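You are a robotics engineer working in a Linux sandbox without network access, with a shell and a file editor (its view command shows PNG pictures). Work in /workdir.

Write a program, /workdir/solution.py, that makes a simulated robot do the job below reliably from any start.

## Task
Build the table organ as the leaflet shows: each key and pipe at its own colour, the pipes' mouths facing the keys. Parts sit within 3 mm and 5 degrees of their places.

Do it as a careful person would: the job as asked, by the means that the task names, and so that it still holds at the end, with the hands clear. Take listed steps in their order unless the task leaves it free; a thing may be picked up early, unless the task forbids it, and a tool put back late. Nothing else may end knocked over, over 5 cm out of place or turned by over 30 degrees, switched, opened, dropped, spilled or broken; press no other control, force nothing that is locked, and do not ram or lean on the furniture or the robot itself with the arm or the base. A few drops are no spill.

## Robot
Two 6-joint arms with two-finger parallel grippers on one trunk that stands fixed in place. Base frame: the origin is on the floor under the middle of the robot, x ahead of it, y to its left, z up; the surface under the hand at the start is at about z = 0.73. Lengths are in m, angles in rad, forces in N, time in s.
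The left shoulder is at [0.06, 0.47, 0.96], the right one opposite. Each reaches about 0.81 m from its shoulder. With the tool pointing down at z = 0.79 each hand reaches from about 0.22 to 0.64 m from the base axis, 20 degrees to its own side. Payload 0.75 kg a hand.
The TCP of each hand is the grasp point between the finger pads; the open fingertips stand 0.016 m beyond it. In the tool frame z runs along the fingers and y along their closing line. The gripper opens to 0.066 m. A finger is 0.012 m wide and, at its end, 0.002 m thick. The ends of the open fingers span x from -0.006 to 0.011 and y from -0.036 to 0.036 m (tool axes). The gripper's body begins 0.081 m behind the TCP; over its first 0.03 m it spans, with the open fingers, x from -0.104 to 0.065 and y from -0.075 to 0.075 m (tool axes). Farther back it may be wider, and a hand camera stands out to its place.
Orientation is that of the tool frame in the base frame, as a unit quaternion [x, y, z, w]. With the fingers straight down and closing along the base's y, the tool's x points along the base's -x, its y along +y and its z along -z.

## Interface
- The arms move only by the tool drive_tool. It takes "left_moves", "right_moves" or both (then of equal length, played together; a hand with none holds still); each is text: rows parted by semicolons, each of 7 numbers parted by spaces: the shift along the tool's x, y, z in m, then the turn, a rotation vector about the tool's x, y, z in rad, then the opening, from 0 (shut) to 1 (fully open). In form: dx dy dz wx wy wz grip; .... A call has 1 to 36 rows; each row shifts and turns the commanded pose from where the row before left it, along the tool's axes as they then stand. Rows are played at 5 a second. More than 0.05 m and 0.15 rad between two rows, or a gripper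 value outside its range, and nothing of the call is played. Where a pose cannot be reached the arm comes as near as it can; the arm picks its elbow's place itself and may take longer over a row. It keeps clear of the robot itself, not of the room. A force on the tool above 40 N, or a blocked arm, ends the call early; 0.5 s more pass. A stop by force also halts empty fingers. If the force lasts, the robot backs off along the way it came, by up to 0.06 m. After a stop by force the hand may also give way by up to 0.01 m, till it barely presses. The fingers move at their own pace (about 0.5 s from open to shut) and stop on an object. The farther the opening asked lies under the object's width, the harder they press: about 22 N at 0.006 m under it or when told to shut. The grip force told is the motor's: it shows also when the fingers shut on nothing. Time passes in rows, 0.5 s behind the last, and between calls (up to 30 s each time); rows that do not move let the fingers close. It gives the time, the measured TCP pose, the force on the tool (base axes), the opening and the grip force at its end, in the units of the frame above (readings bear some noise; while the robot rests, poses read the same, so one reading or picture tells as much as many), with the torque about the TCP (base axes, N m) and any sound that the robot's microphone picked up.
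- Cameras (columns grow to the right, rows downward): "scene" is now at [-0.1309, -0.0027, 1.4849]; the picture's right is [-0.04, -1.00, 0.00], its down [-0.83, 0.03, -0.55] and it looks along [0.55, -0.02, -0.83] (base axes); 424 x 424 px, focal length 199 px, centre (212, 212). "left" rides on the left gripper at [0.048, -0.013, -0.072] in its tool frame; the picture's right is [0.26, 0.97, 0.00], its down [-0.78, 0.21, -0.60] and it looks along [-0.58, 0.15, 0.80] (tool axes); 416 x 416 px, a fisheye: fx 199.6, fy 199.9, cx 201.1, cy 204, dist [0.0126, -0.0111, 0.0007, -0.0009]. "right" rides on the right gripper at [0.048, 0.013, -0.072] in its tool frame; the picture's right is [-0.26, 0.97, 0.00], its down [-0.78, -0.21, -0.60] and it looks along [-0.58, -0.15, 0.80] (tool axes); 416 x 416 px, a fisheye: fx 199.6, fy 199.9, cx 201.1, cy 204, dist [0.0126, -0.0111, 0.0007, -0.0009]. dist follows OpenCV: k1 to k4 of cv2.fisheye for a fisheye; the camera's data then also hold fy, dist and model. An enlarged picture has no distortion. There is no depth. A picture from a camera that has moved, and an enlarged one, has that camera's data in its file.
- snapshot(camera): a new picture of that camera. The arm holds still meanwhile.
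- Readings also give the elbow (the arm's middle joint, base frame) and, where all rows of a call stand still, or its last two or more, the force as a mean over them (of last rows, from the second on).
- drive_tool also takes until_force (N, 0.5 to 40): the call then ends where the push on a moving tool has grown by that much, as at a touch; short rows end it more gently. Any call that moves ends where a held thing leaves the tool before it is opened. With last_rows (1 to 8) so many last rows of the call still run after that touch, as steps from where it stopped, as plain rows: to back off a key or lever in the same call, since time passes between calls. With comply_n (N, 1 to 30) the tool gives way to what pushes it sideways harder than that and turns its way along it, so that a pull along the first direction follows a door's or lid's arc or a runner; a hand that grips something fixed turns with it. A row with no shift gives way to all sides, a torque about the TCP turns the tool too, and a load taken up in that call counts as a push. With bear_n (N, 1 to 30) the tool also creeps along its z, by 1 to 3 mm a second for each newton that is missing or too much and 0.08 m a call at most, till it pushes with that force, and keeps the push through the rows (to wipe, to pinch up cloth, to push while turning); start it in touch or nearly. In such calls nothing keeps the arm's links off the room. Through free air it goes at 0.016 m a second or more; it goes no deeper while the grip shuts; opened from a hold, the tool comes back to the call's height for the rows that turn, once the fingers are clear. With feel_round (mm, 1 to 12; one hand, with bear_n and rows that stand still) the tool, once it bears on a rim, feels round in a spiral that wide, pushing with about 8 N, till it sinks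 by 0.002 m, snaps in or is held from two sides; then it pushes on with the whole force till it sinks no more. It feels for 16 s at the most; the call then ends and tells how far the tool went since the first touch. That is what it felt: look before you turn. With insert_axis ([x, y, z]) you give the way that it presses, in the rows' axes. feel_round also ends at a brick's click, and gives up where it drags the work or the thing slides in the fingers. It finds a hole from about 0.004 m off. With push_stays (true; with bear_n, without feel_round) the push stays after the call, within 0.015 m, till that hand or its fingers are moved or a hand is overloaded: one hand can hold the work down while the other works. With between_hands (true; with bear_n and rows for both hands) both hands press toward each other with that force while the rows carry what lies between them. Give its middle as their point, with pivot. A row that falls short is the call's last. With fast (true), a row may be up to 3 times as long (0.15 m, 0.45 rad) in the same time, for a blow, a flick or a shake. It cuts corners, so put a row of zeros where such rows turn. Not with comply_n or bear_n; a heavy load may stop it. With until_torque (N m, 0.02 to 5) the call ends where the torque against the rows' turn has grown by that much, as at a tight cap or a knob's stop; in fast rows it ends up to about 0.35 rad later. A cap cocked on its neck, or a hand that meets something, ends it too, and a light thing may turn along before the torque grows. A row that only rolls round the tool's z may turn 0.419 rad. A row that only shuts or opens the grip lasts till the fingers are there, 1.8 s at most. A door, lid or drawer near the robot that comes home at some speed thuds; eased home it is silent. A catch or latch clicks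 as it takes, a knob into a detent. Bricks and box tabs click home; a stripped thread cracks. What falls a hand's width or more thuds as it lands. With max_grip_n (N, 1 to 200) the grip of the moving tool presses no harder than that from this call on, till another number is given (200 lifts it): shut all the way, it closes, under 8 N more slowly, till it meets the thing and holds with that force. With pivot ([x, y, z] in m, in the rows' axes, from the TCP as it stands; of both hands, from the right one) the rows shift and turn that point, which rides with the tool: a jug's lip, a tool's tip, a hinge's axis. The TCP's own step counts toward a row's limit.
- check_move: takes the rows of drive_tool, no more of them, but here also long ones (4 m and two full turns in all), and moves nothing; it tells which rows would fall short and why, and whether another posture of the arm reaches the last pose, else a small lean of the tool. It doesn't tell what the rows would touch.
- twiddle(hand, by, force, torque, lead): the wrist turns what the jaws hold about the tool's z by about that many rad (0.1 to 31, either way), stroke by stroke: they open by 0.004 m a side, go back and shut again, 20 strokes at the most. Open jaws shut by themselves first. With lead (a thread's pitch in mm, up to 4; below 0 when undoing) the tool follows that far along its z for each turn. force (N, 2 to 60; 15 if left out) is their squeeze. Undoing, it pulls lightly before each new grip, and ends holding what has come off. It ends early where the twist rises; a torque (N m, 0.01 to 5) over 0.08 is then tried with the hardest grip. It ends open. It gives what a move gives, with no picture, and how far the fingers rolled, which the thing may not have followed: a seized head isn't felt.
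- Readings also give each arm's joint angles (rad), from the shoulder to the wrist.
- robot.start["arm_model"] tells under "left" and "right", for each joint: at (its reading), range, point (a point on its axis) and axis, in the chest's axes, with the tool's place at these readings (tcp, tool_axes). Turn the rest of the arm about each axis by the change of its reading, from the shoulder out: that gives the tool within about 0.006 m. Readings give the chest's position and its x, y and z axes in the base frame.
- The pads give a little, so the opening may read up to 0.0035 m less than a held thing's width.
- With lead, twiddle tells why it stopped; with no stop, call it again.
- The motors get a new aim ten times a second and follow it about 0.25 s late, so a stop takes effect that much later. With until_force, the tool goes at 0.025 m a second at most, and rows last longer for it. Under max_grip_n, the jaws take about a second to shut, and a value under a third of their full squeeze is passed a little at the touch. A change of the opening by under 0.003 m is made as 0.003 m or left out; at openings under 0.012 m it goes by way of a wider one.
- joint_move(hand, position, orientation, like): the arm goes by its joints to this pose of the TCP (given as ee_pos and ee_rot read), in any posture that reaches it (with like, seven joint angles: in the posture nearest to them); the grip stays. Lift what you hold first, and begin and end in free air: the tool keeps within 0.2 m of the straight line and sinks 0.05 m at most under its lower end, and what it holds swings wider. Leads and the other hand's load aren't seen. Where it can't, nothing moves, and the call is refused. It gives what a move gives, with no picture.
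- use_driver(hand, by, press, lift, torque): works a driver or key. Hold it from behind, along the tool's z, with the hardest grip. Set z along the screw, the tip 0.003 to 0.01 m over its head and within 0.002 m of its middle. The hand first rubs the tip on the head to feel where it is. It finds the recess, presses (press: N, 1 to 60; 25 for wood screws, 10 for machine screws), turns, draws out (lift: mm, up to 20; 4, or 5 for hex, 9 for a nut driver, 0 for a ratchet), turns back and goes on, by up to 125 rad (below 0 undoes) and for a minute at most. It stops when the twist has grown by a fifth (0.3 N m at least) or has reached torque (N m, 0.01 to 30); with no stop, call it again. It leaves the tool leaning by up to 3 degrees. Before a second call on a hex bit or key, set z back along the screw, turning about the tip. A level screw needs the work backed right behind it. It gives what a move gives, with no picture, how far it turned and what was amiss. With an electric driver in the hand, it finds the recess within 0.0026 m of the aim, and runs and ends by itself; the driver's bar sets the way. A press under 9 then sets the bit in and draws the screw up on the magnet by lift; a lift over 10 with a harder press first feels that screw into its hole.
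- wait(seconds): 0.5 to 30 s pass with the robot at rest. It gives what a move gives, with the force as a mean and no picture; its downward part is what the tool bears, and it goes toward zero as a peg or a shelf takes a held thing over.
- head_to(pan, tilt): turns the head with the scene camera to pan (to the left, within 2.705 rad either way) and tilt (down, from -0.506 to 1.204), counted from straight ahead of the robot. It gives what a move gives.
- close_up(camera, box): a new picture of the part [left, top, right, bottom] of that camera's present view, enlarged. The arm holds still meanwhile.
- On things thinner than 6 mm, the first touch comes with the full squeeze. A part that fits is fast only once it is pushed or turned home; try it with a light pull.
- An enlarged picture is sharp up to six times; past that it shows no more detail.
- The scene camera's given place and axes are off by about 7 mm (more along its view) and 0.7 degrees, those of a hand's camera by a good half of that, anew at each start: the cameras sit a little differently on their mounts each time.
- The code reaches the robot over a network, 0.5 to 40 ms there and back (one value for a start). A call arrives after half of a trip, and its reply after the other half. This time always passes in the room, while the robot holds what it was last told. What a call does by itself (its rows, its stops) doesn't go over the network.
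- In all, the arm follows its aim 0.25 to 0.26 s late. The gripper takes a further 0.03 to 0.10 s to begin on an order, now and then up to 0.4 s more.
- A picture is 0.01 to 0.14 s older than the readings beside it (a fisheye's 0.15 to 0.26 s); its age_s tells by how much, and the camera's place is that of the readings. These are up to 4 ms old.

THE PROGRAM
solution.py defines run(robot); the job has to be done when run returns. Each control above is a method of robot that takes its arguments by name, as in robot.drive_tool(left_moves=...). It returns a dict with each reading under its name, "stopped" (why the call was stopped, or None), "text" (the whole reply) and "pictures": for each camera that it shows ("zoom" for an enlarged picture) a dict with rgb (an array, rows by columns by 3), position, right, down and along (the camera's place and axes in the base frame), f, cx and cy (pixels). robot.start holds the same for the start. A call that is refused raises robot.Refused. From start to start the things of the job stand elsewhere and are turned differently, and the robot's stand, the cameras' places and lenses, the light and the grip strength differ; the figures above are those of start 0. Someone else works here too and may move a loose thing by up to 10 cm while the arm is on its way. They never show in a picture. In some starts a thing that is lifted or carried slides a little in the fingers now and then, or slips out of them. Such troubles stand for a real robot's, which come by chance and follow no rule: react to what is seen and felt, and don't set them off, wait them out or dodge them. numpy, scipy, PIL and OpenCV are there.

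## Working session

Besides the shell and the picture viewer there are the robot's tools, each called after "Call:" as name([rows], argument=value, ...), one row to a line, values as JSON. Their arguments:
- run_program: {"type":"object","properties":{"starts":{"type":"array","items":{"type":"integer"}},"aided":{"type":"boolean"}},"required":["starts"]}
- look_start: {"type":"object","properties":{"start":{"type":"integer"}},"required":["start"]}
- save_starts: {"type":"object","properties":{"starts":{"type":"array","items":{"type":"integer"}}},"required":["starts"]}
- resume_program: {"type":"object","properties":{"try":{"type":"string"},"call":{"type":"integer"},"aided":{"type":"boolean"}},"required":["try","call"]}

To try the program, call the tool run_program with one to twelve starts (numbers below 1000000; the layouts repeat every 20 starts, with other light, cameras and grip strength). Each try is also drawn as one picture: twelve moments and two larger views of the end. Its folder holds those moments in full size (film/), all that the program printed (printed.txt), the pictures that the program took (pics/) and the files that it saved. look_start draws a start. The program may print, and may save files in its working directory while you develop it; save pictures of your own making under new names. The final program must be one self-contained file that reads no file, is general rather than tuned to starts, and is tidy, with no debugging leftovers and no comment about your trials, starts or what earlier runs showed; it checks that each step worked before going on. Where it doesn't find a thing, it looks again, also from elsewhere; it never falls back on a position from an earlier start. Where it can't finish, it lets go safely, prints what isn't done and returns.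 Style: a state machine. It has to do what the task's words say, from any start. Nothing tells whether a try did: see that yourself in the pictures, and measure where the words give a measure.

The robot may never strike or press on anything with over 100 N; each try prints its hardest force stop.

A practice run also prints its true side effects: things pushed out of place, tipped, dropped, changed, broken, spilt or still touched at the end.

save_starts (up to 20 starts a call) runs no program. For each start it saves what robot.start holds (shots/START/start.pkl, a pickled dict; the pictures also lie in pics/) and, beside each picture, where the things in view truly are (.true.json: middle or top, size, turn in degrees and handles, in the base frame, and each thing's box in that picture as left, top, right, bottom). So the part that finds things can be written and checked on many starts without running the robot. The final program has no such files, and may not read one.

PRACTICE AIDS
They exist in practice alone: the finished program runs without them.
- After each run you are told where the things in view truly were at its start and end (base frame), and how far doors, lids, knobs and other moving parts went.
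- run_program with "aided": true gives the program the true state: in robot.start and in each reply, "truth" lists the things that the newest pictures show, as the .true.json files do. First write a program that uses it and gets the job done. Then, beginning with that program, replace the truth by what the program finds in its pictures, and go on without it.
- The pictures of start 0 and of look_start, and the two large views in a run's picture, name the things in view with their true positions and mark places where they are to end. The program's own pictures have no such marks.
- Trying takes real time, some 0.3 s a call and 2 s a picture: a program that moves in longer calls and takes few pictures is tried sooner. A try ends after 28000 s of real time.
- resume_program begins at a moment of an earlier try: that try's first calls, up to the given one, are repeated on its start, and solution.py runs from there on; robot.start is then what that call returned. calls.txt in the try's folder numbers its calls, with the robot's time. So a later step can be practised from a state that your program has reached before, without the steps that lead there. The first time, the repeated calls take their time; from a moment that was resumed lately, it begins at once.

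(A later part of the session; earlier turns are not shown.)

```bash
cd /workdir && wc -l parts/*.py && cat parts/70_skills.py
```

```text
    14 parts/00_head.py
   173 parts/10_geometry.py
   100 parts/15_build.py
   194 parts/20_parts.py
   211 parts/25_things.py
   296 parts/30_vision.py
   214 parts/40_arm.py
   357 parts/50_scene.py
   466 parts/60_planning.py
   343 parts/70_skills.py
   232 parts/80_job.py
  2600 total
# ---------------------------------------------------------------- skills

CALIBRATION_VIEWS = 4
ALIGNED = {"key": 0.8 * MM, "bridge": 0.6 * MM, "pipe": 0.9 * MM}
MOST_STEPS = 10
EMPTY_GRIP = 0.006
PAD_GIVE = 0.001
CAUGHT = {"key": 0.004, "bridge": 0.004, "pipe": 0.009}
FEELS = {"key": 0, "bridge": 2, "pipe": 0}
SEATED = {"key": spread((0.6, 0.6, 0.3), (0.2, 0.3, 1.2)), "bridge": spread((0.5, 0.5, 0.3), (0.2, 0.05, 0.15)),
          "pipe": spread(0.4, (0.7, 0.7, 4))}
STUCK = {"key": spread((3, 3, 6), (8, 3, 6)), "bridge": spread((3, 3, 6), (0.2, 1.5, 1)), "pipe": spread((2, 2, 12), (2, 2, 15))}
MOST_OFF, MOST_TURNED = 2 * MM, 3 * DEG
CLEAR_VIEW = 60


def in_place(part, D):
    """Whether a part at D in the chest's frame is in its place. D is None for a part that wasn't seen."""
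    if D is None:
        return False
    home, points = part.home_near(D), np.vstack([part.feet, part.surface.mean(0)])
    return np.linalg.norm(apply(D, points) - apply(home, points), axis=1).max() < MOST_OFF and apart(home, D)[1] < MOST_TURNED


def leaning(part, D):
    """Whether a part at D in the chest's frame is a pipe that stands in its holes, if not quite as it should."""
    distance, angle = apart(part.homes[0], D)
    return part.kind == "pipe" and distance < CAUGHT["pipe"] and angle < 8 * DEG


class Worker:
    """What the robot can do, each step checked by its cameras and readings."""

    def __init__(self, robot):
        self.robot = robot
        self.scene = Scene(robot)
        self.planner = Planner(self.scene)
        self.trying = None

    def shun(self):
        """Makes the grasp that was being tried less attractive, so that in time another one is chosen."""
        if self.trying:
            self.trying.cost += 2.5
        self.trying = None

    def travel(self, arm, goal):
        arm.follow(self.planner.route(arm, goal))

    def park(self, arm):
        goal = posture_for(arm.side, [pose(DOWN, np.array(PARKING) * (1, -SIDES[arm.side], 1))])[1][0]
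        if np.abs(arm.q - goal).max() > 0.15:
            self.travel(arm, goal)

    def calibrate(self):
        """Finds the hand cameras' mounts, the joints' offsets and the head camera's error from views of the chest."""
        scene, chest, sights = self.scene, self.scene.chest, []
        _, before = scene.sight_chest()
        for arm in scene.arms:
            pictures = [self.robot.start["pictures"][arm.side]]
            for q in self.planner.calibration_postures(arm):
                if sum(sight[0] is arm for sight in sights) == CALIBRATION_VIEWS:
                    break
                self.travel(arm, q)
                view = scene.hand_view(arm)
                view.cov = spread(9, 2.8)
                pictures.append(view.picture)
                fit = scene.measure(view, chest, ON_TABLE, least=0.65)
                if fit:
                    sights.append((arm, arm.read, inv(view.T) @ fit.T, fit.cov))
                    scene.fit_offsets(sights)
            scene.fit_mount(arm, pictures)
            self.park(arm)
        view, fit = scene.sight_chest()
        if apart(before.T, fit.T)[0] > 0.004 or any(sum(s[0] is arm for s in sights) < 2 for arm in scene.arms):
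            raise Trouble("the chest has moved or wasn't seen well enough")
        scene.fit_offsets(sights, (view.read, inv(view.T) @ fit.T, fit.cov))

    def look_at(self, target, tilt, distance, swings=(0, -45, 45, -90, 90)):
        """A picture of a point from a hand's camera, or None if neither gets there."""
        for swing, arm in product(swings, self.scene.by_distance(target)):
            q = self.planner.viewpoint(arm, target, tilt, distance, swing=swing)
            if q is not None:
                self.park(self.scene.other(arm))
                self.travel(arm, q)
                return self.scene.hand_view(arm)
        return None

    def look_around(self):
        """Searches with the hands' cameras for what the head's hasn't found: the stand from several sides, then the table."""
        scene = self.scene
        looks = [(np.array([x, y, TABLE]), 15, 0.25) for y in (-0.4, -0.13, 0.13, 0.4) for x in (0.33, 0.56)]
        if scene.stand.T is not None and any(p.T is None and p.kind == "pipe" for p in scene.parts):
            looks = [(apply(scene.stand.T, 0.12 * Z), 30, 0.22, [swing]) for swing in (0, -50, 50)] + looks
        for look in looks:
            view = scene.missing() and self.look_at(*look)
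            if view:
                scene.search(view)

    def close_on(self, hold, part, cov, least=0.5):
        """From the stand-off, steers the fingers round a thing by sight and grips it. Gives the tool's pose on it."""
        arm, scene, grasp = hold.arm, self.scene, hold.grasp.T
        way = None
        for distance in (0.016, 0.0, 0.0, 0.0):
            view = scene.hand_view(arm)
            grasp = inv(scene.identify(view, part, cov)) @ grasp
            fit = scene.measure(view, part, cov, least=least)
            if not fit:
                raise Gone(f"the {part.name} isn't where it was")
            scene.put(part, fit.T)
            goal = part.T @ grasp
            off = inv(arm.T) @ goal
            if way is not None and np.abs(apply(off, FINGERTIP) - FINGERTIP).max() < 1.6 * MM:
                break
            if np.abs(off[:2, 3]).max() > 0.03 or apart(arm.T, goal)[1] > 15 * DEG:
                raise Trouble(f"the {part.name} has moved")
            way = arm.way_between(backed(goal, distance), goal) if way is None else way
            part.handled = True
            arm.approach(backed(goal, distance), goal[:3, 2], way)
        tool = arm.T
        arm.grip(0)
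        if part.unsure:
            scene.reconsider(part, part.width_support(grasp[:3, 1], arm.width + PAD_GIVE))
        if not -4 * MM < arm.width - hold.grasp.width < 3.5 * MM:
            arm.grip(hold.grasp.width + hold.gap)
            raise Trouble(f"the fingers missed the {part.name}")
        return inv(part.T) @ tool

    def take(self, hold, part, cov, least=0.5):
        hold.arm.grasp = self.close_on(hold, part, cov, least)
        hold.arm.part, hold.arm.planned = part, hold.grasp
        part.not_at.clear()

    def check_hold(self, arm, view=None):
        """Measures how the part sits in the hand."""
        scene, part, view = self.scene, arm.part, view or self.scene.hand_view(arm)
        if arm.width < EMPTY_GRIP:
            raise Trouble(f"the {part.name} has left the hand")
        arm.grasp = between(arm.grasp, part.squared(arm.grasp), 0.5 if arm.planned.leans else 1)
        part.T, best = arm.T @ inv(arm.grasp), None
        scene.identify(view, part, carried(IN_HAND, inv(arm.grasp)), in_hand=True)
        for cov in (IN_HAND, SLIPPED):
            fit = scene.measure(view, part, carried(cov, inv(arm.grasp)), least=0.36, in_hand=True, fewest=12)
            best = fit if fit and (not best or fit.score > 1.15 * best.score) else best
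            if best and best.share > 0.85:
                break
        if not best:
            raise Trouble(f"the {part.name} isn't in the hand as it should be")
        part.T, arm.grasp = best.T, inv(best.T) @ arm.T
        return best

    def reach_for(self, hold):
        arm, self.trying = hold.arm, hold.grasp
        self.park(self.scene.other(arm))
        self.travel(arm, hold.qs[1])
        arm.grip(hold.grasp.width + hold.gap)

    def pick(self, hold, part):
        arm = hold.arm
        self.reach_for(hold)
        try:
            self.take(hold, part, upright(ON_TABLE, part.T))
        except Gone:
            self.scene.rule_out(self.scene.hand_view(arm), part)
            raise
        arm.glide(raised(arm.T, lift_for(part)), pace=0.007)
        if part.long:
            self.check_ends(arm)
        self.check_hold(arm)

    def check_ends(self, arm):
        """Where along its length a long part is held. Only the head's camera sees both its ends."""
        part = arm.part
        view = self.scene.head_view(apply(part.T, 1.6 * part.feet))
        fit = self.scene.measure(view, part, HAND_ERROR)
        along = (inv(part.T) @ fit.T)[0, 3] if fit else 0
        if abs(along) > 0.012:
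            arm.grasp = shift(-along) @ arm.grasp

    def let_go(self, hold):
        arm = hold.arm
        arm.part = None
        arm.grip(arm.width + hold.gap)
        arm.glide(backed(arm.T, hold.stand_off), pace=0.01)

    def pull_chest(self, start, end):
        """Slides the chest over the table."""
        arm, chest = start.arm, self.scene.chest
        self.reach_for(start)
        grasp = self.close_on(start, chest, ON_TABLE)
        arm.glide(end.T @ inv(start.T) @ arm.T, pace=0.004)
        self.scene.put(chest, levelled(arm.T @ inv(grasp), TABLE + CHEST_HEIGHT * MM))
        self.let_go(end)

    def hand_over(self, giving, taking):
        giver, taker, part, self.trying = giving.arm, taking.arm, giving.arm.part, taking.grasp
        self.travel(giver, giving.qs[0])
        self.check_hold(giver)
        if apart(part.T, giving.T)[1] > 45 * DEG:
            raise Trouble(f"the {part.name} is held the wrong way round")
        taker.grip(taking.grasp.width + taking.gap)
        self.travel(taker, taker.solve(backed(part.T @ taking.grasp.T, taking.stand_off), taking.qs[1]))
        self.take(taking, part, spread(3, 2))
        self.let_go(giving)
        self.check_hold(taker)
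        self.park(giver)

    def sight_over_chest(self, arm):
        """The held part's pose in the chest's frame, from the hand's camera and the head's."""
        scene, part, chest = self.scene, arm.part, self.scene.chest
        above, far = scene.sight_chest(apply(part.T, part.surface))
        scene.put(chest, levelled(far.T, TABLE + CHEST_HEIGHT * MM))
        scene.identify(above, part, HAND_ERROR)
        view = scene.hand_view(arm)
        held, near = self.check_hold(arm, view), scene.measure(view, chest, JUST_SEEN)
        D = inv(near.T if near else chest.T) @ held.T
        cov = held.cov + FIT_FLOOR + (carried(near.cov, D) if near else carried(HAND_ERROR, inv(view.T) @ held.T))
        unseen = np.linalg.inv(held.info + np.linalg.inv(carried(SLIPPED, inv(arm.grasp))))
        second = scene.measure(above, part, 2 * cov + unseen + spread(0.7, 0.2), far.T @ D, in_hand=True)
        if second and second.surprise < 30:
            info = widened(second.info, carried(far.cov, D) + FIT_FLOOR)
            xi = np.linalg.solve(np.linalg.inv(cov) + info, info @ to_twist(inv(far.T @ D) @ second.T))
            D, part.T = D @ from_twist(xi), part.T @ from_twist(held.cov @ np.linalg.solve(cov, xi))
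            arm.grasp = inv(part.T) @ arm.T
        return D

    def place(self, hold):
        """Lines the held part up over its place, sets it in and lets go."""
        arm, part, chest, self.trying = hold.arm, hold.arm.part, self.scene.chest, hold.arm.planned
        home = inv(chest.T) @ hold.T

        def tool_for(D, height):
            return part.T @ inv(D) @ raised(home, height) @ arm.grasp

        self.park(self.scene.other(arm))
        self.travel(arm, hold.qs[2])
        way = arm.way_between(raised(hold.T @ arm.grasp, part.depth + 0.005), hold.T @ arm.grasp)
        for step in range(MOST_STEPS):
            D = self.sight_over_chest(arm)
            if apart(home, D)[1] > 25 * DEG:
                raise Trouble(f"the {part.name} is held the wrong way round")
            miss = apply(D, part.feet) - apply(home, part.feet)
            aligned = np.abs(miss[:, :2]).max() < ALIGNED[part.kind] * (1 + step / MOST_STEPS)
            if step and aligned and miss[:, 2].max() < part.depth + 0.008:
                break
            arm.approach(tool_for(D, part.depth + (0.005 if step else 0.009)), -Z, way)
        else:
            raise Trouble(f"the {part.name} can't be lined up")
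        arm.glide(tool_for(D, -0.002), pace=0.003, way=way)
        for feels_left in range(FEELS[part.kind], -1, -1):
            D = self.sight_over_chest(arm)
            if (apply(D, part.feet) - apply(home, part.feet))[:, 2].max() < CAUGHT[part.kind]:
                break
            if not feels_left:
                raise Trouble(f"the {part.name} doesn't go in")
            arm.feel_in()
        self.let_go(hold)
        part.T = chest.T @ D

    def straighten(self, hold, pipe):
        """Grips a pipe that leans in its holes, sets it upright and lets go."""
        arm = hold.arm
        self.reach_for(hold)
        self.take(hold, pipe, ON_TABLE, least=0.33)
        for moves_left in range(3, -1, -1):
            D = self.sight_over_chest(arm)
            if not leaning(pipe, D):
                raise Trouble(f"the {pipe.name} has to be set in anew")
            if not moves_left or in_place(pipe, D) and tilt_of(D) < 0.5 * DEG:
                break
            arm.glide(pipe.T @ inv(D) @ raised(pipe.homes[0], -0.001) @ arm.grasp, pace=0.002)
        self.let_go(hold)
        pipe.T = self.scene.chest.T @ D

    def set_down(self, arm, keep_clear):
        """Puts the held part on a free spot of the table."""
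        part = arm.part
        self.park(self.scene.other(arm))
        hold = self.planner.resting_place(arm, keep_clear)
        if not hold:
            self.let_down(arm)
            raise Trouble(f"there is no free spot for the {part.name}")
        self.travel(arm, hold.qs[2])
        arm.step(hold.qs[2])
        arm.glide(raised(hold.T, -0.002) @ arm.grasp, pace=0.005)
        self.let_go(hold)
        part.T = hold.T

    def let_down(self, arm):
        """Lowers the held part onto whatever is under it and lets go."""
        obstacles, points, drop = self.scene.obstacles(arm, arm.part), arm.points(), 0.0
        while obstacles.clearance(apply(raised(arm.T, -drop), points)) > 0.003 and arm.nearby(raised(arm.T, -drop - 0.003), arm.q):
            drop += 0.003
        arm.glide(raised(arm.T, -drop), pace=0.005)
        arm.part = None
        self.withdraw(arm)

    def withdraw(self, arm):
        """Takes a hand clear of whatever it is near: straight up with a load, else straight back."""
        if self.scene.obstacles(arm, arm.part).clearance(apply(arm.T, arm.points())) > 0.025:
            return
        if not arm.part:
            arm.grip(max(arm.opening, arm.width + RELEASE_GAPS[-1]))
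        goals = [raised(arm.T, share * (arm.part.depth + 0.035)) if arm.part else backed(arm.T, share * 0.04) for share in (1, 0.6, 0.3)]
        for goal in [goal for goal in goals if arm.nearby(goal, arm.q)][:1]:
            arm.glide(goal, pace=0.005)

    def near_view(self, part):
        """A picture of a part's front from a hand's camera."""
        for arm in self.scene.arms:
            self.park(arm)
        lookout = self.planner.lookout(part)
        if not lookout:
            raise Trouble(f"no hand's camera gets to the {part.name}")
        self.travel(*lookout)
        return self.scene.hand_view(lookout[0])

    def examine(self, part):
        """Looks at an unsure part from near by, for as long as that leaves fewer ways in which it may lie."""
        ways = np.inf
        while part.unsure and len(part.likely_poses()) < ways:
            ways = len(part.likely_poses())
            self.scene.identify(self.near_view(part), part, upright(ON_TABLE, part.T))

    def find_on_chest(self, view, part):
        """How clearly a view shows a part in its place or stuck near it, and its pose in the chest's frame or None."""
        scene = self.scene
        base = scene.measure(view, scene.chest, ON_TABLE)
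        if not base:
            return 0, None
        scene.identify(view, part, ON_TABLE)
        home = part.home_near(inv(scene.chest.T) @ part.T)
        if apart(scene.chest.T @ home, part.T)[1] > 45 * DEG:
            return np.inf, inv(scene.chest.T) @ part.T
        seated, stuck = (scene.measure(view, part, cov[part.kind] + carried(base.cov, home), base.T @ home, 0.6, in_hand=True)
                         for cov in (SEATED, STUCK))
        fit = seated if seated and (not stuck or stuck.score < 1.25 * seated.score) else stuck
        return (fit.score, inv(base.T) @ fit.T) if fit else (0, None)

    def confirm(self, part, clarity, D):
        """A part's pose on the chest as the head's camera found it or, where that leaves doubt, as a clearer view does."""
        if part.unsure or clarity < CLEAR_VIEW and not in_place(part, D):
            clarity, D = max((clarity, D), self.find_on_chest(self.near_view(part), part), key=lambda sighting: sighting[0])
        return D
```

```bash
cd /workdir && cat parts/40_arm.py && cat dev/debug.py && cat build.sh
```

```text
# ---------------------------------------------------------------- moving an arm

READING_STEP = 2 * np.pi / 4096
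FRICTION = np.array([1.5, 1.1, 2.0, 3.0, 6.0, 3.0]) * 1e-3
FRICTION_PER_LOAD = np.array([0, 1.7, 1.6, 0, 0, 0]) * 1e-3
SAG_PER_LOAD = np.array([0, 2.95, 1.8, 0, 5.0, 0]) * 1e-3
LONGEST_MOVE = np.array([0.7, 0.7, 0.7, 1.0, 0.9, 1.8])
STRAIGHT_WRIST = 0.15
STRAIGHT_ELBOW = 0.25
FOLDED = (-0.6, 1.9, 0.0, 1.2, 0.0)


class Trouble(Exception):
    """A step didn't work."""


def allowed(q, margin=0.0):
    return bool((q > LOWEST - margin).all() and (q < HIGHEST + margin).all())


def partway(a, b, t):
    """Joint angles between two others, kept off the straight wrist, where a pose doesn't tell the two rolls apart."""
    q = a + (b - a) * t
    q[4] = np.copysign(max(abs(q[4]), STRAIGHT_WRIST), q[4])
    return q


def gravity_load(side, q):
    """Rough torques (N m) that the arm's weight puts on its joints."""
    shoulder, (elbow, wrist, T) = shoulder_of(side), chain(side, q)
    across, forearm = Rz(SIDES[side] * q[0]) @ Y, (wrist - elbow) / FOREARM
    roll = SIDES[side] * forearm
    pitch = Rotation.from_rotvec(q[3] * roll).apply(across)
    joints = ((shoulder, Z), (shoulder, across), (elbow, across), (wrist, roll), (wrist, pitch), (wrist, SIDES[side] * T[:3, 2]))
    weights = ((1, 10, (shoulder + elbow) / 2), (2, 8, (elbow + wrist) / 2), (5, 9, apply(T, (-0.02, 0, -0.12))))
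    return np.array([sum(w * np.cross(axis, Z) @ (centre - point) for last, w, centre in weights if j <= last)
                     for j, (point, axis) in enumerate(joints)])


def limb_box(a, b):
    return Boxes([pose(Rotation.align_vectors([b - a], [Z])[0].as_matrix(), (a + b) / 2)],
                 [(0.85 * LIMB_RADIUS, 0.85 * LIMB_RADIUS, np.linalg.norm(b - a) / 2)])


def arm_boxes(side, q, opening):
    elbow, wrist, T = chain(side, q)
    return (HAND_BODY + finger_boxes(opening)).moved(T) + limb_box(shoulder_of(side), elbow) + limb_box(elbow, wrist)


def arm_room(side, q, points, obstacles, limit):
    """The clearance of the forearm and of points that ride with the tool, also from each other."""
    elbow, wrist, T = chain(side, q)
    bones, along = np.linspace(elbow, wrist, 11), (wrist - elbow) / FOREARM
    outer = apply(T, points[points[:, 2] > -0.146]) - elbow
    aside = np.linalg.norm(outer - np.clip(outer @ along, 0, FOREARM - 0.04)[:, None] * along, axis=1)
    return min(obstacles.clearance(apply(T, points), limit), obstacles.clearance(bones, limit + LIMB_RADIUS) - LIMB_RADIUS,
               3 * (aside.min() - LIMB_RADIUS))


class Arm:
    """One arm. Its joint angles q are the readings plus the calibrated offsets."""

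    def __init__(self, robot, side):
        self.robot, self.side = robot, side
        self.mount = CAMERA_MOUNTS[side]
        self.offset, self.trim = np.zeros(6), np.zeros((2, 6))
        self.read = self.command = np.array(robot.start[side + "_joint angles"])[JOINTS] + READING_STEP / 2
        self.opening = self.width = robot.start[side + "_gripper_width"]
        self.way, self.settled = np.zeros(6), True
        self.part = self.grasp = self.planned = None
        self.learnt_at = self.read

    @property
    def q(self):
        return self.read + self.offset

    @property
    def T(self):
        return tool_at(self.side, self.q)

    def boxes(self):
        return arm_boxes(self.side, self.q, self.width)

    def points(self):
        """Points of the hand and of what it holds, in the tool frame."""
        load = [apply(inv(self.grasp), self.part.surface)] if self.part else []
        return np.vstack([HAND_POINTS, finger_points(self.width)] + load)

    def note(self, reply):
        self.read = np.array(reply[self.side + "_joint angles"])[JOINTS] + READING_STEP / 2
        self.width = reply[self.side + "_gripper_width"]
        if self.part:
            self.part.T = self.T @ inv(self.grasp)

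    def nearby(self, T, like):
        return [q for q in postures(self.side, T) if np.abs(q - like).max() < 1.3 and allowed(q, RESERVE)]

    def solve(self, T, like=None):
        """The joint angles for T that are nearest to like, or to the present ones."""
        like = self.q if like is None else like
        found = self.nearby(T, like)
        if not found:
            raise Trouble(f"the {self.side} arm can't reach there")
        return min(found, key=lambda q: np.abs(q - like).sum())

    def aim(self, q, way):
        """The command that brings the joints to rest at q when each arrives in its direction way."""
        load = gravity_load(self.side, q)
        lead = way * (FRICTION + FRICTION_PER_LOAD * np.abs(load)) - SAG_PER_LOAD * load
        command = q - self.offset + lead + self.trim[(way > 0).astype(int), range(6)]
        return np.clip(command, LOWEST - 1.3 * RESERVE, HIGHEST + 1.3 * RESERVE)

    def move(self, q, way=None, splits=4):
        """One move by the joints, toward q. If it is refused, it is made in halves, and a short one as a row."""
        before = self.q
        way = np.where(q > before, 1.0, -1.0) if way is None else way
        command = self.aim(q, way)
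        T = tool_at(self.side, command)
        try:
            reply = self.robot.joint_move(hand=self.side, position=T[:3, 3].tolist(), like=np.insert(command, 2, 0).tolist(),
                                          orientation=Rotation.from_matrix(T[:3, :3]).as_quat().tolist())
        except self.robot.Refused as refusal:
            if np.abs(q - before).max() < 0.15:
                self.drive([command])
            elif splits:
                self.move(partway(before, q, 0.5), splits=splits - 1)
                self.move(q, way, splits - 1)
            else:
                raise Trouble(f"a move of the {self.side} arm was refused: {refusal}")
        else:
            self.arrive(reply, command)
        self.way = way
        if np.abs(q - self.q).max() > 0.08:
            raise Trouble(f"the {self.side} arm fell short")

    def arrive(self, reply, command):
        self.note(reply)
        self.command, self.settled = self.read if reply["stopped"] else command, False
        if reply["stopped"]:
            raise Trouble(f"the {self.side} arm was stopped: {reply['stopped']}")

    def unlock(self):
        """Frees an elbow that has passed through its straight posture, which only one long move does."""
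        if self.q[2] < STRAIGHT_ELBOW:
            self.move(np.r_[self.q[0], FOLDED], splits=0)

    def settle(self):
        if not self.settled:
            self.note(self.robot.wait(seconds=0.5))
            self.settled = True

    def step(self, q, way=None):
        """Moves to q and comes to rest. What a joint misses by is learnt for its next move in that direction."""
        before = self.q
        self.move(q, way)
        self.settle()
        learn = np.flatnonzero(self.way * (self.q - before) > (3e-3 if way is None else -1e-3))
        gain = 0.5 if np.abs(q - self.learnt_at).max() < 0.1 else 0.8
        self.trim[(self.way[learn] > 0).astype(int), learn] += gain * (q - self.q)[learn]
        self.trim, self.learnt_at = np.clip(self.trim, -0.02, 0.02), q

    def follow(self, path):
        for q in path:
            start = self.q
            count = max(1, int(np.ceil(np.abs((q - start) / LONGEST_MOVE).max())))
            for k in range(1, count):
                self.move(partway(start, q, k / count))
            self.move(q)

    def way_between(self, start, end):
        """The direction in which each joint turns, all in all, when the tool goes from start to end."""
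        q = self.solve(start)
        return np.where(self.solve(end, q) > q, 1.0, -1.0)

    def approach(self, T, direction, way):
        """Comes to T with every joint arriving in its direction way, which makes small corrections exact."""
        q = self.solve(T)
        behind = way * (q - self.q)
        if (behind < np.where(way == self.way, -0.4e-3, 2e-3)).any():
            self.move(self.solve(shift(*-0.004 * direction) @ T, q) - 4e-3 * way)
        self.step(q, way)

    def drive(self, commands):
        """Plays rows through the given joint commands."""
        poses = [tool_at(self.side, self.command)]
        for T in (tool_at(self.side, c) for c in commands):
            last, count = poses[-1], int(max(np.array(apart(poses[-1], T)) / (0.04, 0.12))) + 1
            poses += [between(last, T, k / count) for k in range(1, count + 1)]
        grip = min(self.opening / FULL_OPENING, 1)
        rows = [" ".join(f"{v:.6f}" for v in (*to_twist(inv(A) @ B), grip)) for A, B in zip(poses, poses[1:])]
        self.arrive(self.robot.drive_tool(**{self.side + "_moves": "; ".join(rows)}), commands[-1])

    def glide(self, goal, pace=0.012, way=None):
        """A straight move of the tool to goal, by at most pace a row."""
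        start, q = self.T, self.q
        distance, angle = apart(start, goal)
        count = int(np.clip(np.ceil(max(distance / pace, angle / 0.08)), 1, 30))
        path = [q] + [q := self.solve(between(start, goal, k / count), q) for k in range(1, count + 1)]
        ways = [np.where(b > a, 1.0, -1.0) if way is None else way for a, b in zip(path, path[1:])]
        self.way = ways[-1]
        self.drive([self.aim(q, w) for q, w in zip(path, ways[:1] + ways)])

    def feel_in(self):
        """Presses the held part down and feels round until it sinks."""
        reply = self.robot.drive_tool(**{self.side + "_moves": "0 0 0 0 0 0 0; 0 0 0 0 0 0 0"}, bear_n=10, feel_round=3,
                                      insert_axis=(-Z @ self.T[:3, :3]).tolist())
        self.note(reply)
        if reply["stopped"]:
            self.command = self.read
        self.drive([self.aim(self.solve(raised(self.T, -0.002)), self.way)] * 2)

    def grip(self, opening):
        self.opening = min(opening, FULL_OPENING)
        self.drive([self.command] * 2)


# ======== development only
import pickle, time, traceback, os, warnings
warnings.filterwarnings("ignore",message="Gimbal")
np.set_printoptions(suppress=True,linewidth=220,precision=2)
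DBG={'n':0,'moves':[],'truth':{},'fits':[],'calls':0,'t':0,'pic':0}
def _tw(t):
    n=t['name']; w=n.split(); T=flat(*t['centre'],t['yaw']*DEG)
    if 'chest' in n: return 'chest',T@shift(z=.027),t['tilt']
    if 'rail' in n: return 'key rail',T@shift(z=-.0185),t['tilt']
    if 'rack' in n: return 'pipe rack',T@shift(z=-.02),t['tilt']
    if w[-1]=='key': return w[0]+' key',T@shift(z=-.008),t['tilt']
    if w[-1]=='pipe' and w[0] in COLOURS: return w[0]+' pipe',T@shift(0,.0015,-PIPE_HEIGHTS[COLOURS.index(w[0])]/2e3),t['tilt']
    return n,T,t['tilt']
class Spy:
    def __init__(s,r): s.r=r; s.start=r.start; s.Refused=r.Refused
    def __getattr__(s,n):
        def f(**k):
            DBG['calls']+=1
            try: r=getattr(s.r,n)(**k)
            except s.Refused as e: print('  REFUSED',DBG['calls'],n,str(e)[:200]); DBG['calls']-=1; raise
            DBG['t']=r.get('t',DBG['t']); DBG['reply']=r
            if r.get('pictures'): DBG['pic']=DBG['calls']
            if r.get('stopped'): print('  STOPPED',DBG['calls'],n,r['stopped'])
            if n in('joint_move','drive_tool') and any(w in r['text'].lower() for w in('thud','short','click','heard')): print('  TEXT',DBG['calls'],r['text'][:260].replace('\n',' '))
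            if 'truth' in r: DBG['truth']={a:(b,c) for a,b,c in map(_tw,r['truth'])}
            return r
        return f
def _wrap(cls,name,after):
    old=getattr(cls,name)
    def new(*a,**k):
        r=old(*a,**k); after(r,*a,**k); return r
    setattr(cls,name,new)
_old_note=Arm.note
def _note(s,reply):
    b=s.read; r=_old_note(s,reply); DBG['moves'].append((s.side,s.command.copy(),b,s.read.copy(),s.part is not None,DBG['calls'],reply[s.side+'_contact_force'])); return r
Arm.note=_note
_old_locate=locate
def locate(view,shape,T,cov,cover,tries=2):
    f=_old_locate(view,shape,T,cov,cover,tries); DBG['last']=(T,cov,cover,f.T.copy(),f.share,f.found); return f
def _measured(r,scene,view,thing,*a,**k):
    T,cov,cover,Tf,share,found=DBG['last']
    DBG['fits'].append(dict(pic=DBG['pic'],name=thing.name,T0=T,cov=cov,cover=(cover.T.astype('f4'),cover.half.astype('f4')),T=Tf,share=share,found=found,cam=view.T,ok=r is not None,truth=DBG['truth'].get(thing.name),white=scene.white))
    if r is None and DBG.get('loud') and found>=20 and share>.3: print('   nofit',DBG['pic'],thing.name,'%.2f'%share,found)
_wrap(Scene,'measure',_measured)
def _sighted(D,w,arm):
    p=arm.part; home=min(p.homes,key=lambda H:apart(H,D)[1]); m=(apply(D,p.feet)-apply(home,p.feet))*1e3; F=DBG['fits'][-4:]; tr=''
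    if p.name in DBG['truth'] and 'chest' in DBG['truth']: tr='true %s'%((inv(DBG['truth']['chest'][0])@DBG['truth'][p.name][0]@inv(home))[:3,3]*0+(apply(inv(DBG['truth']['chest'][0])@DBG['truth'][p.name][0],p.feet.mean(0))-apply(home,p.feet.mean(0)))*1e3).round(0)
    print('   %d'%DBG['pic'],m[0].round(1),m[1].round(1),'rot',(to_twist(inv(home)@D)[3:]/DEG).round(1),' '.join('%.2f'%f['share'] for f in F),tr)
_wrap(Worker,'sight_over_chest',_sighted)
def _desc(h): 
    g=h.grasp.T; return '%s tip%s z%s x%s q%s gap%.0f cost%.2f'%(h.arm.side,(apply(g,FINGERTIP)*1e3).round(0),g[:3,2].round(1),g[:3,0].round(1),h.qs[0].round(1),h.gap*1e3,h.cost)
_wrap(Planner,'first_hold',lambda h,s,p,*a:print('[%d %.0fs] %s:'%(DBG['calls'],DBG['t'],p.name),_desc(h)))
_wrap(Planner,'next_holds',lambda hs,s,a:print('  next [%d]'%DBG['calls'],' | '.join(_desc(h) for h in hs)))
_wrap(Planner,'pull',lambda r,s:r and print('pull [%d]'%DBG['calls'],_desc(r[0]),(r[1].T-r[0].T)[:2,3]*1e3))
_wrap(Planner,'aside_hold',lambda h,s,p,k:print('aside [%d]'%DBG['calls'],p.name,_desc(h)))
_wrap(Worker,'set_down',lambda r,w,a,k:print('  set down [%d]'%DBG['calls'],a.T[:3,3]*1e3))
_wrap(Worker,'close_on',lambda r,w,h,p,*a:print('  closed [%d] w%.1f'%(DBG['calls'],h.arm.width*1e3),'off',(to_twist(inv(h.grasp.T)@r)/np.r_[[MM]*3,[DEG]*3]).round(1)))
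_wrap(Worker,'calibrate',lambda r,w:print('calibrated [%d]'%DBG['calls'],[(a.offset*1e3).round(0) for a in w.scene.arms],[(to_twist(inv(CAMERA_MOUNTS[a.side])@a.mount)*1e3).round(1) for a in w.scene.arms],(to_twist(w.scene.head_error)*1e3).round(1),w.scene.chest.T[:2,3]*1e3,round(yaw_of(w.scene.chest.T)/DEG,1)))
_wrap(Worker,'straighten',lambda r,w,h,p:print('  straightened [%d]'%DBG['calls'],p.name,_desc(h)))
_old_slid=slid
def slid(view,shape,fit,cov,cover):
    o=_old_slid(view,shape,fit,cov,cover)
    if apart(o.T,fit.T)[0]>.005: print('  SLID',DBG['pic'],'%.0fmm %.2f/%d -> %.2f/%d'%(apart(o.T,fit.T)[0]*1e3,fit.share,fit.found,o.share,o.found))
    return o
def _verified(r,job):
    p=job.part; H=p.home_near(p.seat); print('  SEATED [%d]'%DBG['calls'],p.name,(to_twist(inv(H)@p.seat)/np.r_[[MM]*3,[DEG]*3]).round(1),'%.2f'%DBG['fits'][-1]['share'])
def _found(r,w,view,p):
    D=r[1]
    F=DBG['fits'][-2:]
    print('   onchest %d'%DBG['pic'],p.name,None if D is None else (to_twist(inv(p.home_near(D))@D)/np.r_[[MM]*3,[DEG]*3]).round(1),' '.join('%.2f/%d'%(f['share'],f['found']) for f in F),'' if D is not None and in_place(p,D) else 'BAD')
_wrap(Worker,'find_on_chest',_found)
_wrap(Job,'survey',lambda r,j:print('survey [%d] missing'%DBG['calls'],[t.name for t in j.scene.missing()],'chest',j.scene.chest.T[:2,3]*1e3,'%.1f'%(yaw_of(j.scene.chest.T)/DEG)))
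_wrap(Job,'look_around',lambda r,j:print('looked [%d] missing'%DBG['calls'],[t.name for t in j.scene.missing()]))
def _skip(r,j,robot):
    for i,p in enumerate(j.scene.parts):
        if i not in TODO: j.setbacks[p]=MOST_SETBACKS
_wrap(Job,'__init__',_skip)
_wrap(Job,'count',lambda r,j,t:isinstance(t,(Trouble,str)) or traceback.print_exc(file=__import__('sys').stdout))
_wrap(Scene,'identify',lambda r,sc,v,t,*a,**k:np.allclose(r,np.eye(4)) or print('  TWIN',DBG['pic'],t.name,(to_twist(r)[3:]/DEG).round(0),t.support))
_wrap(Scene,'discover',lambda r,sc,v,t,f:t.handled and print('  found',DBG['pic'],t.name,(t.T[:3,3]*1e3).round(0),(Rotation.from_matrix(t.T[:3,:3]).as_euler('ZXY')/DEG).round(0),'%.2f'%f.share,t.support))
_wrap(Worker,'near_view',lambda v,w,p:print('  near',DBG['pic'],p.name,'facing %.2f'%p.front.facing(inv(v.T)@p.T,Boxes()).mean()))
_wrap(Worker,'examine',lambda r,w,p:len(p.support)>1 and print('  examined',p.name,p.support))
TODO=range(18)
QUIET=True
_old_run=run
def run(robot):
    import sys,io
    t=time.time(); out=sys.stdout; DBG['loud']=1; sys.stdout=open('full.txt','w',buffering=1)
    try: _old_run(Spy(robot))
    except Exception: traceback.print_exc(file=__import__('sys').stdout)
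    pickle.dump({k:DBG[k] for k in('moves','fits')},open('log.pkl','wb')); print('real %.0fs cpu %.0fs'%(time.time()-t,time.process_time()))
    sys.stdout.close(); sys.stdout=out; txt=open('full.txt').read().splitlines()
    print('\n'.join([l[:150] for l in txt[:-3] if l.startswith(('Setback','Traceback'))][:12]+[l[:200] for l in txt[-2:-1]]))
#!/bin/bash
# build.sh [extra files]
cd /workdir; python - "$@" <<'P'
import glob,sys
s='\n\n'.join(open(f).read().rstrip('\n')+'\n' for f in sorted(glob.glob('parts/*.py')))
for f in sys.argv[1:]: s+=open(f).read()
open('solution.py','w').write(s); compile(s,'solution.py','exec')
P
```

```bash
cd /workdir && cat parts/80_job.py
```

```text
# ---------------------------------------------------------------- the job

MOST_SETBACKS = 8
MOST_PULLS = 4
MOST_STATES = 1000
CHEST_TOP = Boxes.of(((-0.16, -0.06, 0), (0.16, 0.06, 0.04)))


class Job:
    """The state machine. Each state does one step and returns the next state, or None at the end."""

    def __init__(self, robot):
        self.robot, self.worker = robot, Worker(robot)
        self.scene, self.planner = self.worker.scene, self.worker.planner
        self.part = self.placer = None
        self.lane, self.sought, self.inspected, self.pulls = Boxes(), set(), 0, 0
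        self.setbacks = {part: 0 for part in self.scene.parts + [None]}

    @property
    def arm(self):
        """The arm that holds a part, or None."""
        return next((arm for arm in self.scene.arms if arm.part), None)

    def run(self):
        state = self.begin
        for _ in range(MOST_STATES):
            try:
                state = state()
            except (Trouble, self.robot.Refused, ValueError) as trouble:
                self.count(trouble)
                state = self.regain if isinstance(trouble, Astray) else self.recover
            if state is None or self.setbacks[None] >= MOST_SETBACKS:
                break
        self.leave()

    def count(self, trouble):
        """Books a setback on the part at hand, or on the whole job once that part has been given up."""
        print(f"Setback: {trouble}.")
        if self.setbacks[self.part] > MOST_SETBACKS:
            self.part = None
        self.setbacks[self.part] += 1
        self.worker.shun()

    def open(self, thing):
        """Whether a thing hasn't been given up."""
        return self.setbacks.get(thing, 0) < MOST_SETBACKS

    def begin(self):
        self.scene.aim_head()
        return self.survey

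    def survey(self):
        """Finds everything with the head's camera, the hands out of its way."""
        scene = self.scene
        for arm in scene.arms:
            self.worker.park(arm)
        view = scene.overview()
        scene.mark_deck(view)
        scene.check(view)
        scene.search(view)
        if scene.chest.T is None:
            self.worker.look_around()
        if scene.chest.T is None:
            raise Trouble("the chest isn't to be seen")
        scene.mark_clutter(view)
        if not scene.calibrated:
            return self.calibrate
        if self.arm:
            return self.carry
        return self.look_around if any(thing is self.part or thing not in self.sought for thing in scene.missing()) else self.arrange

    def calibrate(self):
        self.worker.calibrate()
        self.scene.mark_table(self.scene.overview())
        for thing in self.scene.loose()[1:]:
            thing.T = None
        return self.survey

    def look_around(self):
        self.sought = set(self.scene.missing())
        self.worker.look_around()
        return self.arrange

    def arrange(self):
        """Pulls the chest nearer if a place on it is out of reach, after laying aside what is in its way."""
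        chest, self.lane = self.scene.chest, Boxes()
        slots_free = not any(part.kind == "bridge" for part in self.scene.riders(chest))
        pull = slots_free and self.pulls < MOST_PULLS and self.planner.pull()
        if not pull or self.setbacks[None] > MOST_SETBACKS / 2:
            return self.choose
        self.part = None
        self.lane = sum((chest.shape.boxes.moved(between(pull[0].T, pull[1].T, t)) for t in (0.3, 0.6, 1.0)), Boxes())
        for blocker in self.planner.lying_in(self.lane):
            return self.clear_away(blocker)
        self.pulls += 1
        self.worker.pull_chest(*pull)
        return self.survey

    def clear_away(self, blocker):
        self.worker.pick(self.planner.aside_hold(blocker, self.lane), blocker)
        return self.lay_aside

    def choose(self):
        """Takes up the next part in the leaflet's order. Each finished step of the leaflet is inspected first."""
        parts, self.worker.trying = self.scene.parts, None
        upheld = all(part.seat is not None or self.open(part) for part in parts if part.name == "pipe rack")
        todo = [part for part in parts if part.seat is None and self.open(part) and (upheld or part.kind != "pipe")]
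        self.part, step = (todo[0], todo[0].step) if todo else (None, parts[-1].step + 1)
        if step > self.inspected:
            return self.inspect
        self.inspected = step
        pipes = [part for part in todo if part.step == step and part.kind == "pipe"]
        if pipes and all(pipe.T is not None for pipe in pipes):
            self.part = next((pipe for pipe in pipes if pipe.handled), None) or self.planner.first_pipe(pipes)
        if self.part and self.part.T is None:
            self.part.not_at.clear()
            self.part.handled |= self.setbacks[self.part] > 1
            raise Trouble(f"the {self.part.name} isn't to be seen")
        return self.part and self.fetch

    def fetch(self):
        """Picks the part up, or what is in its way. A pipe that merely leans in its holes is set upright instead."""
        scene, part = self.scene, self.part
        known, view = len(scene.missing()), scene.overview()
        scene.check(view)
        if len(scene.missing()) > known:
            return self.survey
        for stray in self.planner.lying_in(CHEST_TOP.moved(scene.chest.T), part) if self.setbacks[part] < MOST_SETBACKS / 2 else ():
            if not leaning(stray, inv(scene.chest.T) @ stray.T) and self.planner.picks(stray):
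                return self.clear_away(stray)
        self.worker.examine(part)
        leans = leaning(part, inv(scene.chest.T) @ part.T)
        if leans and self.setbacks[part] < MOST_SETBACKS - 2:
            for hold in self.planner.touches(part):
                self.placer = hold.arm
                self.worker.straighten(hold, part)
                return self.verify
        picks = self.planner.picks(part)
        if not picks:
            self.lane = part.boxes().grown(0.04)
            for blocker in self.planner.lying_in(self.lane, part):
                if self.planner.picks(part, blocker):
                    return self.clear_away(blocker)
            picks = self.planner.picks(part, slack=0.7)
        if not picks:
            if not leans:
                scene.rule_out(view, part)
            raise Trouble(f"no hand can reach the {part.name}")
        self.worker.pick(self.planner.first_hold(part, picks), part)
        return self.carry

    def carry(self):
        """Sets the held part in its place, or passes it to the hand that can."""
        arm = self.arm
        if arm.part is not self.part or not self.open(self.part) or arm.planned.leans:
            return self.lay_aside
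        plan = self.planner.next_holds(arm)
        if not plan:
            self.count(f"the {self.part.name} can't be taken to its place as it is held")
            return self.lay_aside
        if len(plan) == 2:
            self.worker.hand_over(*plan)
            return self.carry
        self.placer = arm
        self.worker.place(plan[0])
        return self.verify

    def verify(self):
        """Checks that the part that was let go sits in its place."""
        scene, worker, part = self.scene, self.worker, self.part
        _, D = worker.find_on_chest(scene.hand_view(self.placer), part)
        if part.unsure or not in_place(part, D):
            worker.park(self.placer)
            D = worker.confirm(part, *worker.find_on_chest(scene.head_view(apply(scene.chest.T, ORGAN)), part))
        self.record(part, D)
        return self.choose

    def record(self, part, D):
        part.T = None if D is None else self.scene.chest.T @ D
        part.seat = D if in_place(part, D) else None
        if part.seat is None:
            raise Trouble(f"the {part.name} doesn't sit right")

    def recover(self):
        """After a setback: goes on with what is still in a hand, else looks at the table anew."""
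        self.regain()
        return self.carry if self.arm else self.survey

    def regain(self):
        """Takes the hands clear, and looks at the table anew."""
        for arm in sorted(self.scene.arms, key=lambda a: a.part is not None):
            arm.settle()
            if arm.part and arm.width < EMPTY_GRIP:
                arm.part.T = arm.part = None
            arm.unlock()
            self.worker.withdraw(arm)
        return self.survey

    def lay_aside(self):
        """Puts down a part that is in the way, is held askew or won't go into its place."""
        self.worker.set_down(self.arm, self.lane)
        return self.survey

    def inspect(self):
        """Looks the organ over with the hands clear. A part that has come out of its place is taken up again."""
        scene, worker = self.scene, self.worker
        for arm in scene.arms:
            worker.park(arm)
        view = scene.head_view(apply(scene.chest.T, ORGAN))
        seated = [part for part in scene.parts if part.seat is not None]
        free = [part for part in seated if self.open(part) and not any(other.locks(part) for other in seated)]
        for self.part, sighting in [(part, worker.find_on_chest(view, part)) for part in free if scene.in_sight(view, part)]:
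            if not in_place(self.part, sighting[1]):
                self.record(self.part, worker.confirm(self.part, *sighting))
        self.inspected += 1
        return self.choose

    def leave(self):
        """Frees the hands as gently as may be, takes them clear and tells what isn't done."""
        for arm in self.scene.arms:
            try:
                if arm.part:
                    self.worker.let_down(arm)
                self.worker.park(arm)
            except (Trouble, self.robot.Refused) as trouble:
                print(f"Setback: {trouble}.")
        undone = [part.name for part in self.scene.parts if part.seat is None]
        print("Not in place: " + ", ".join(undone) + "." if undone else "The organ is built.")


def run(robot):
    Job(robot).run()
```

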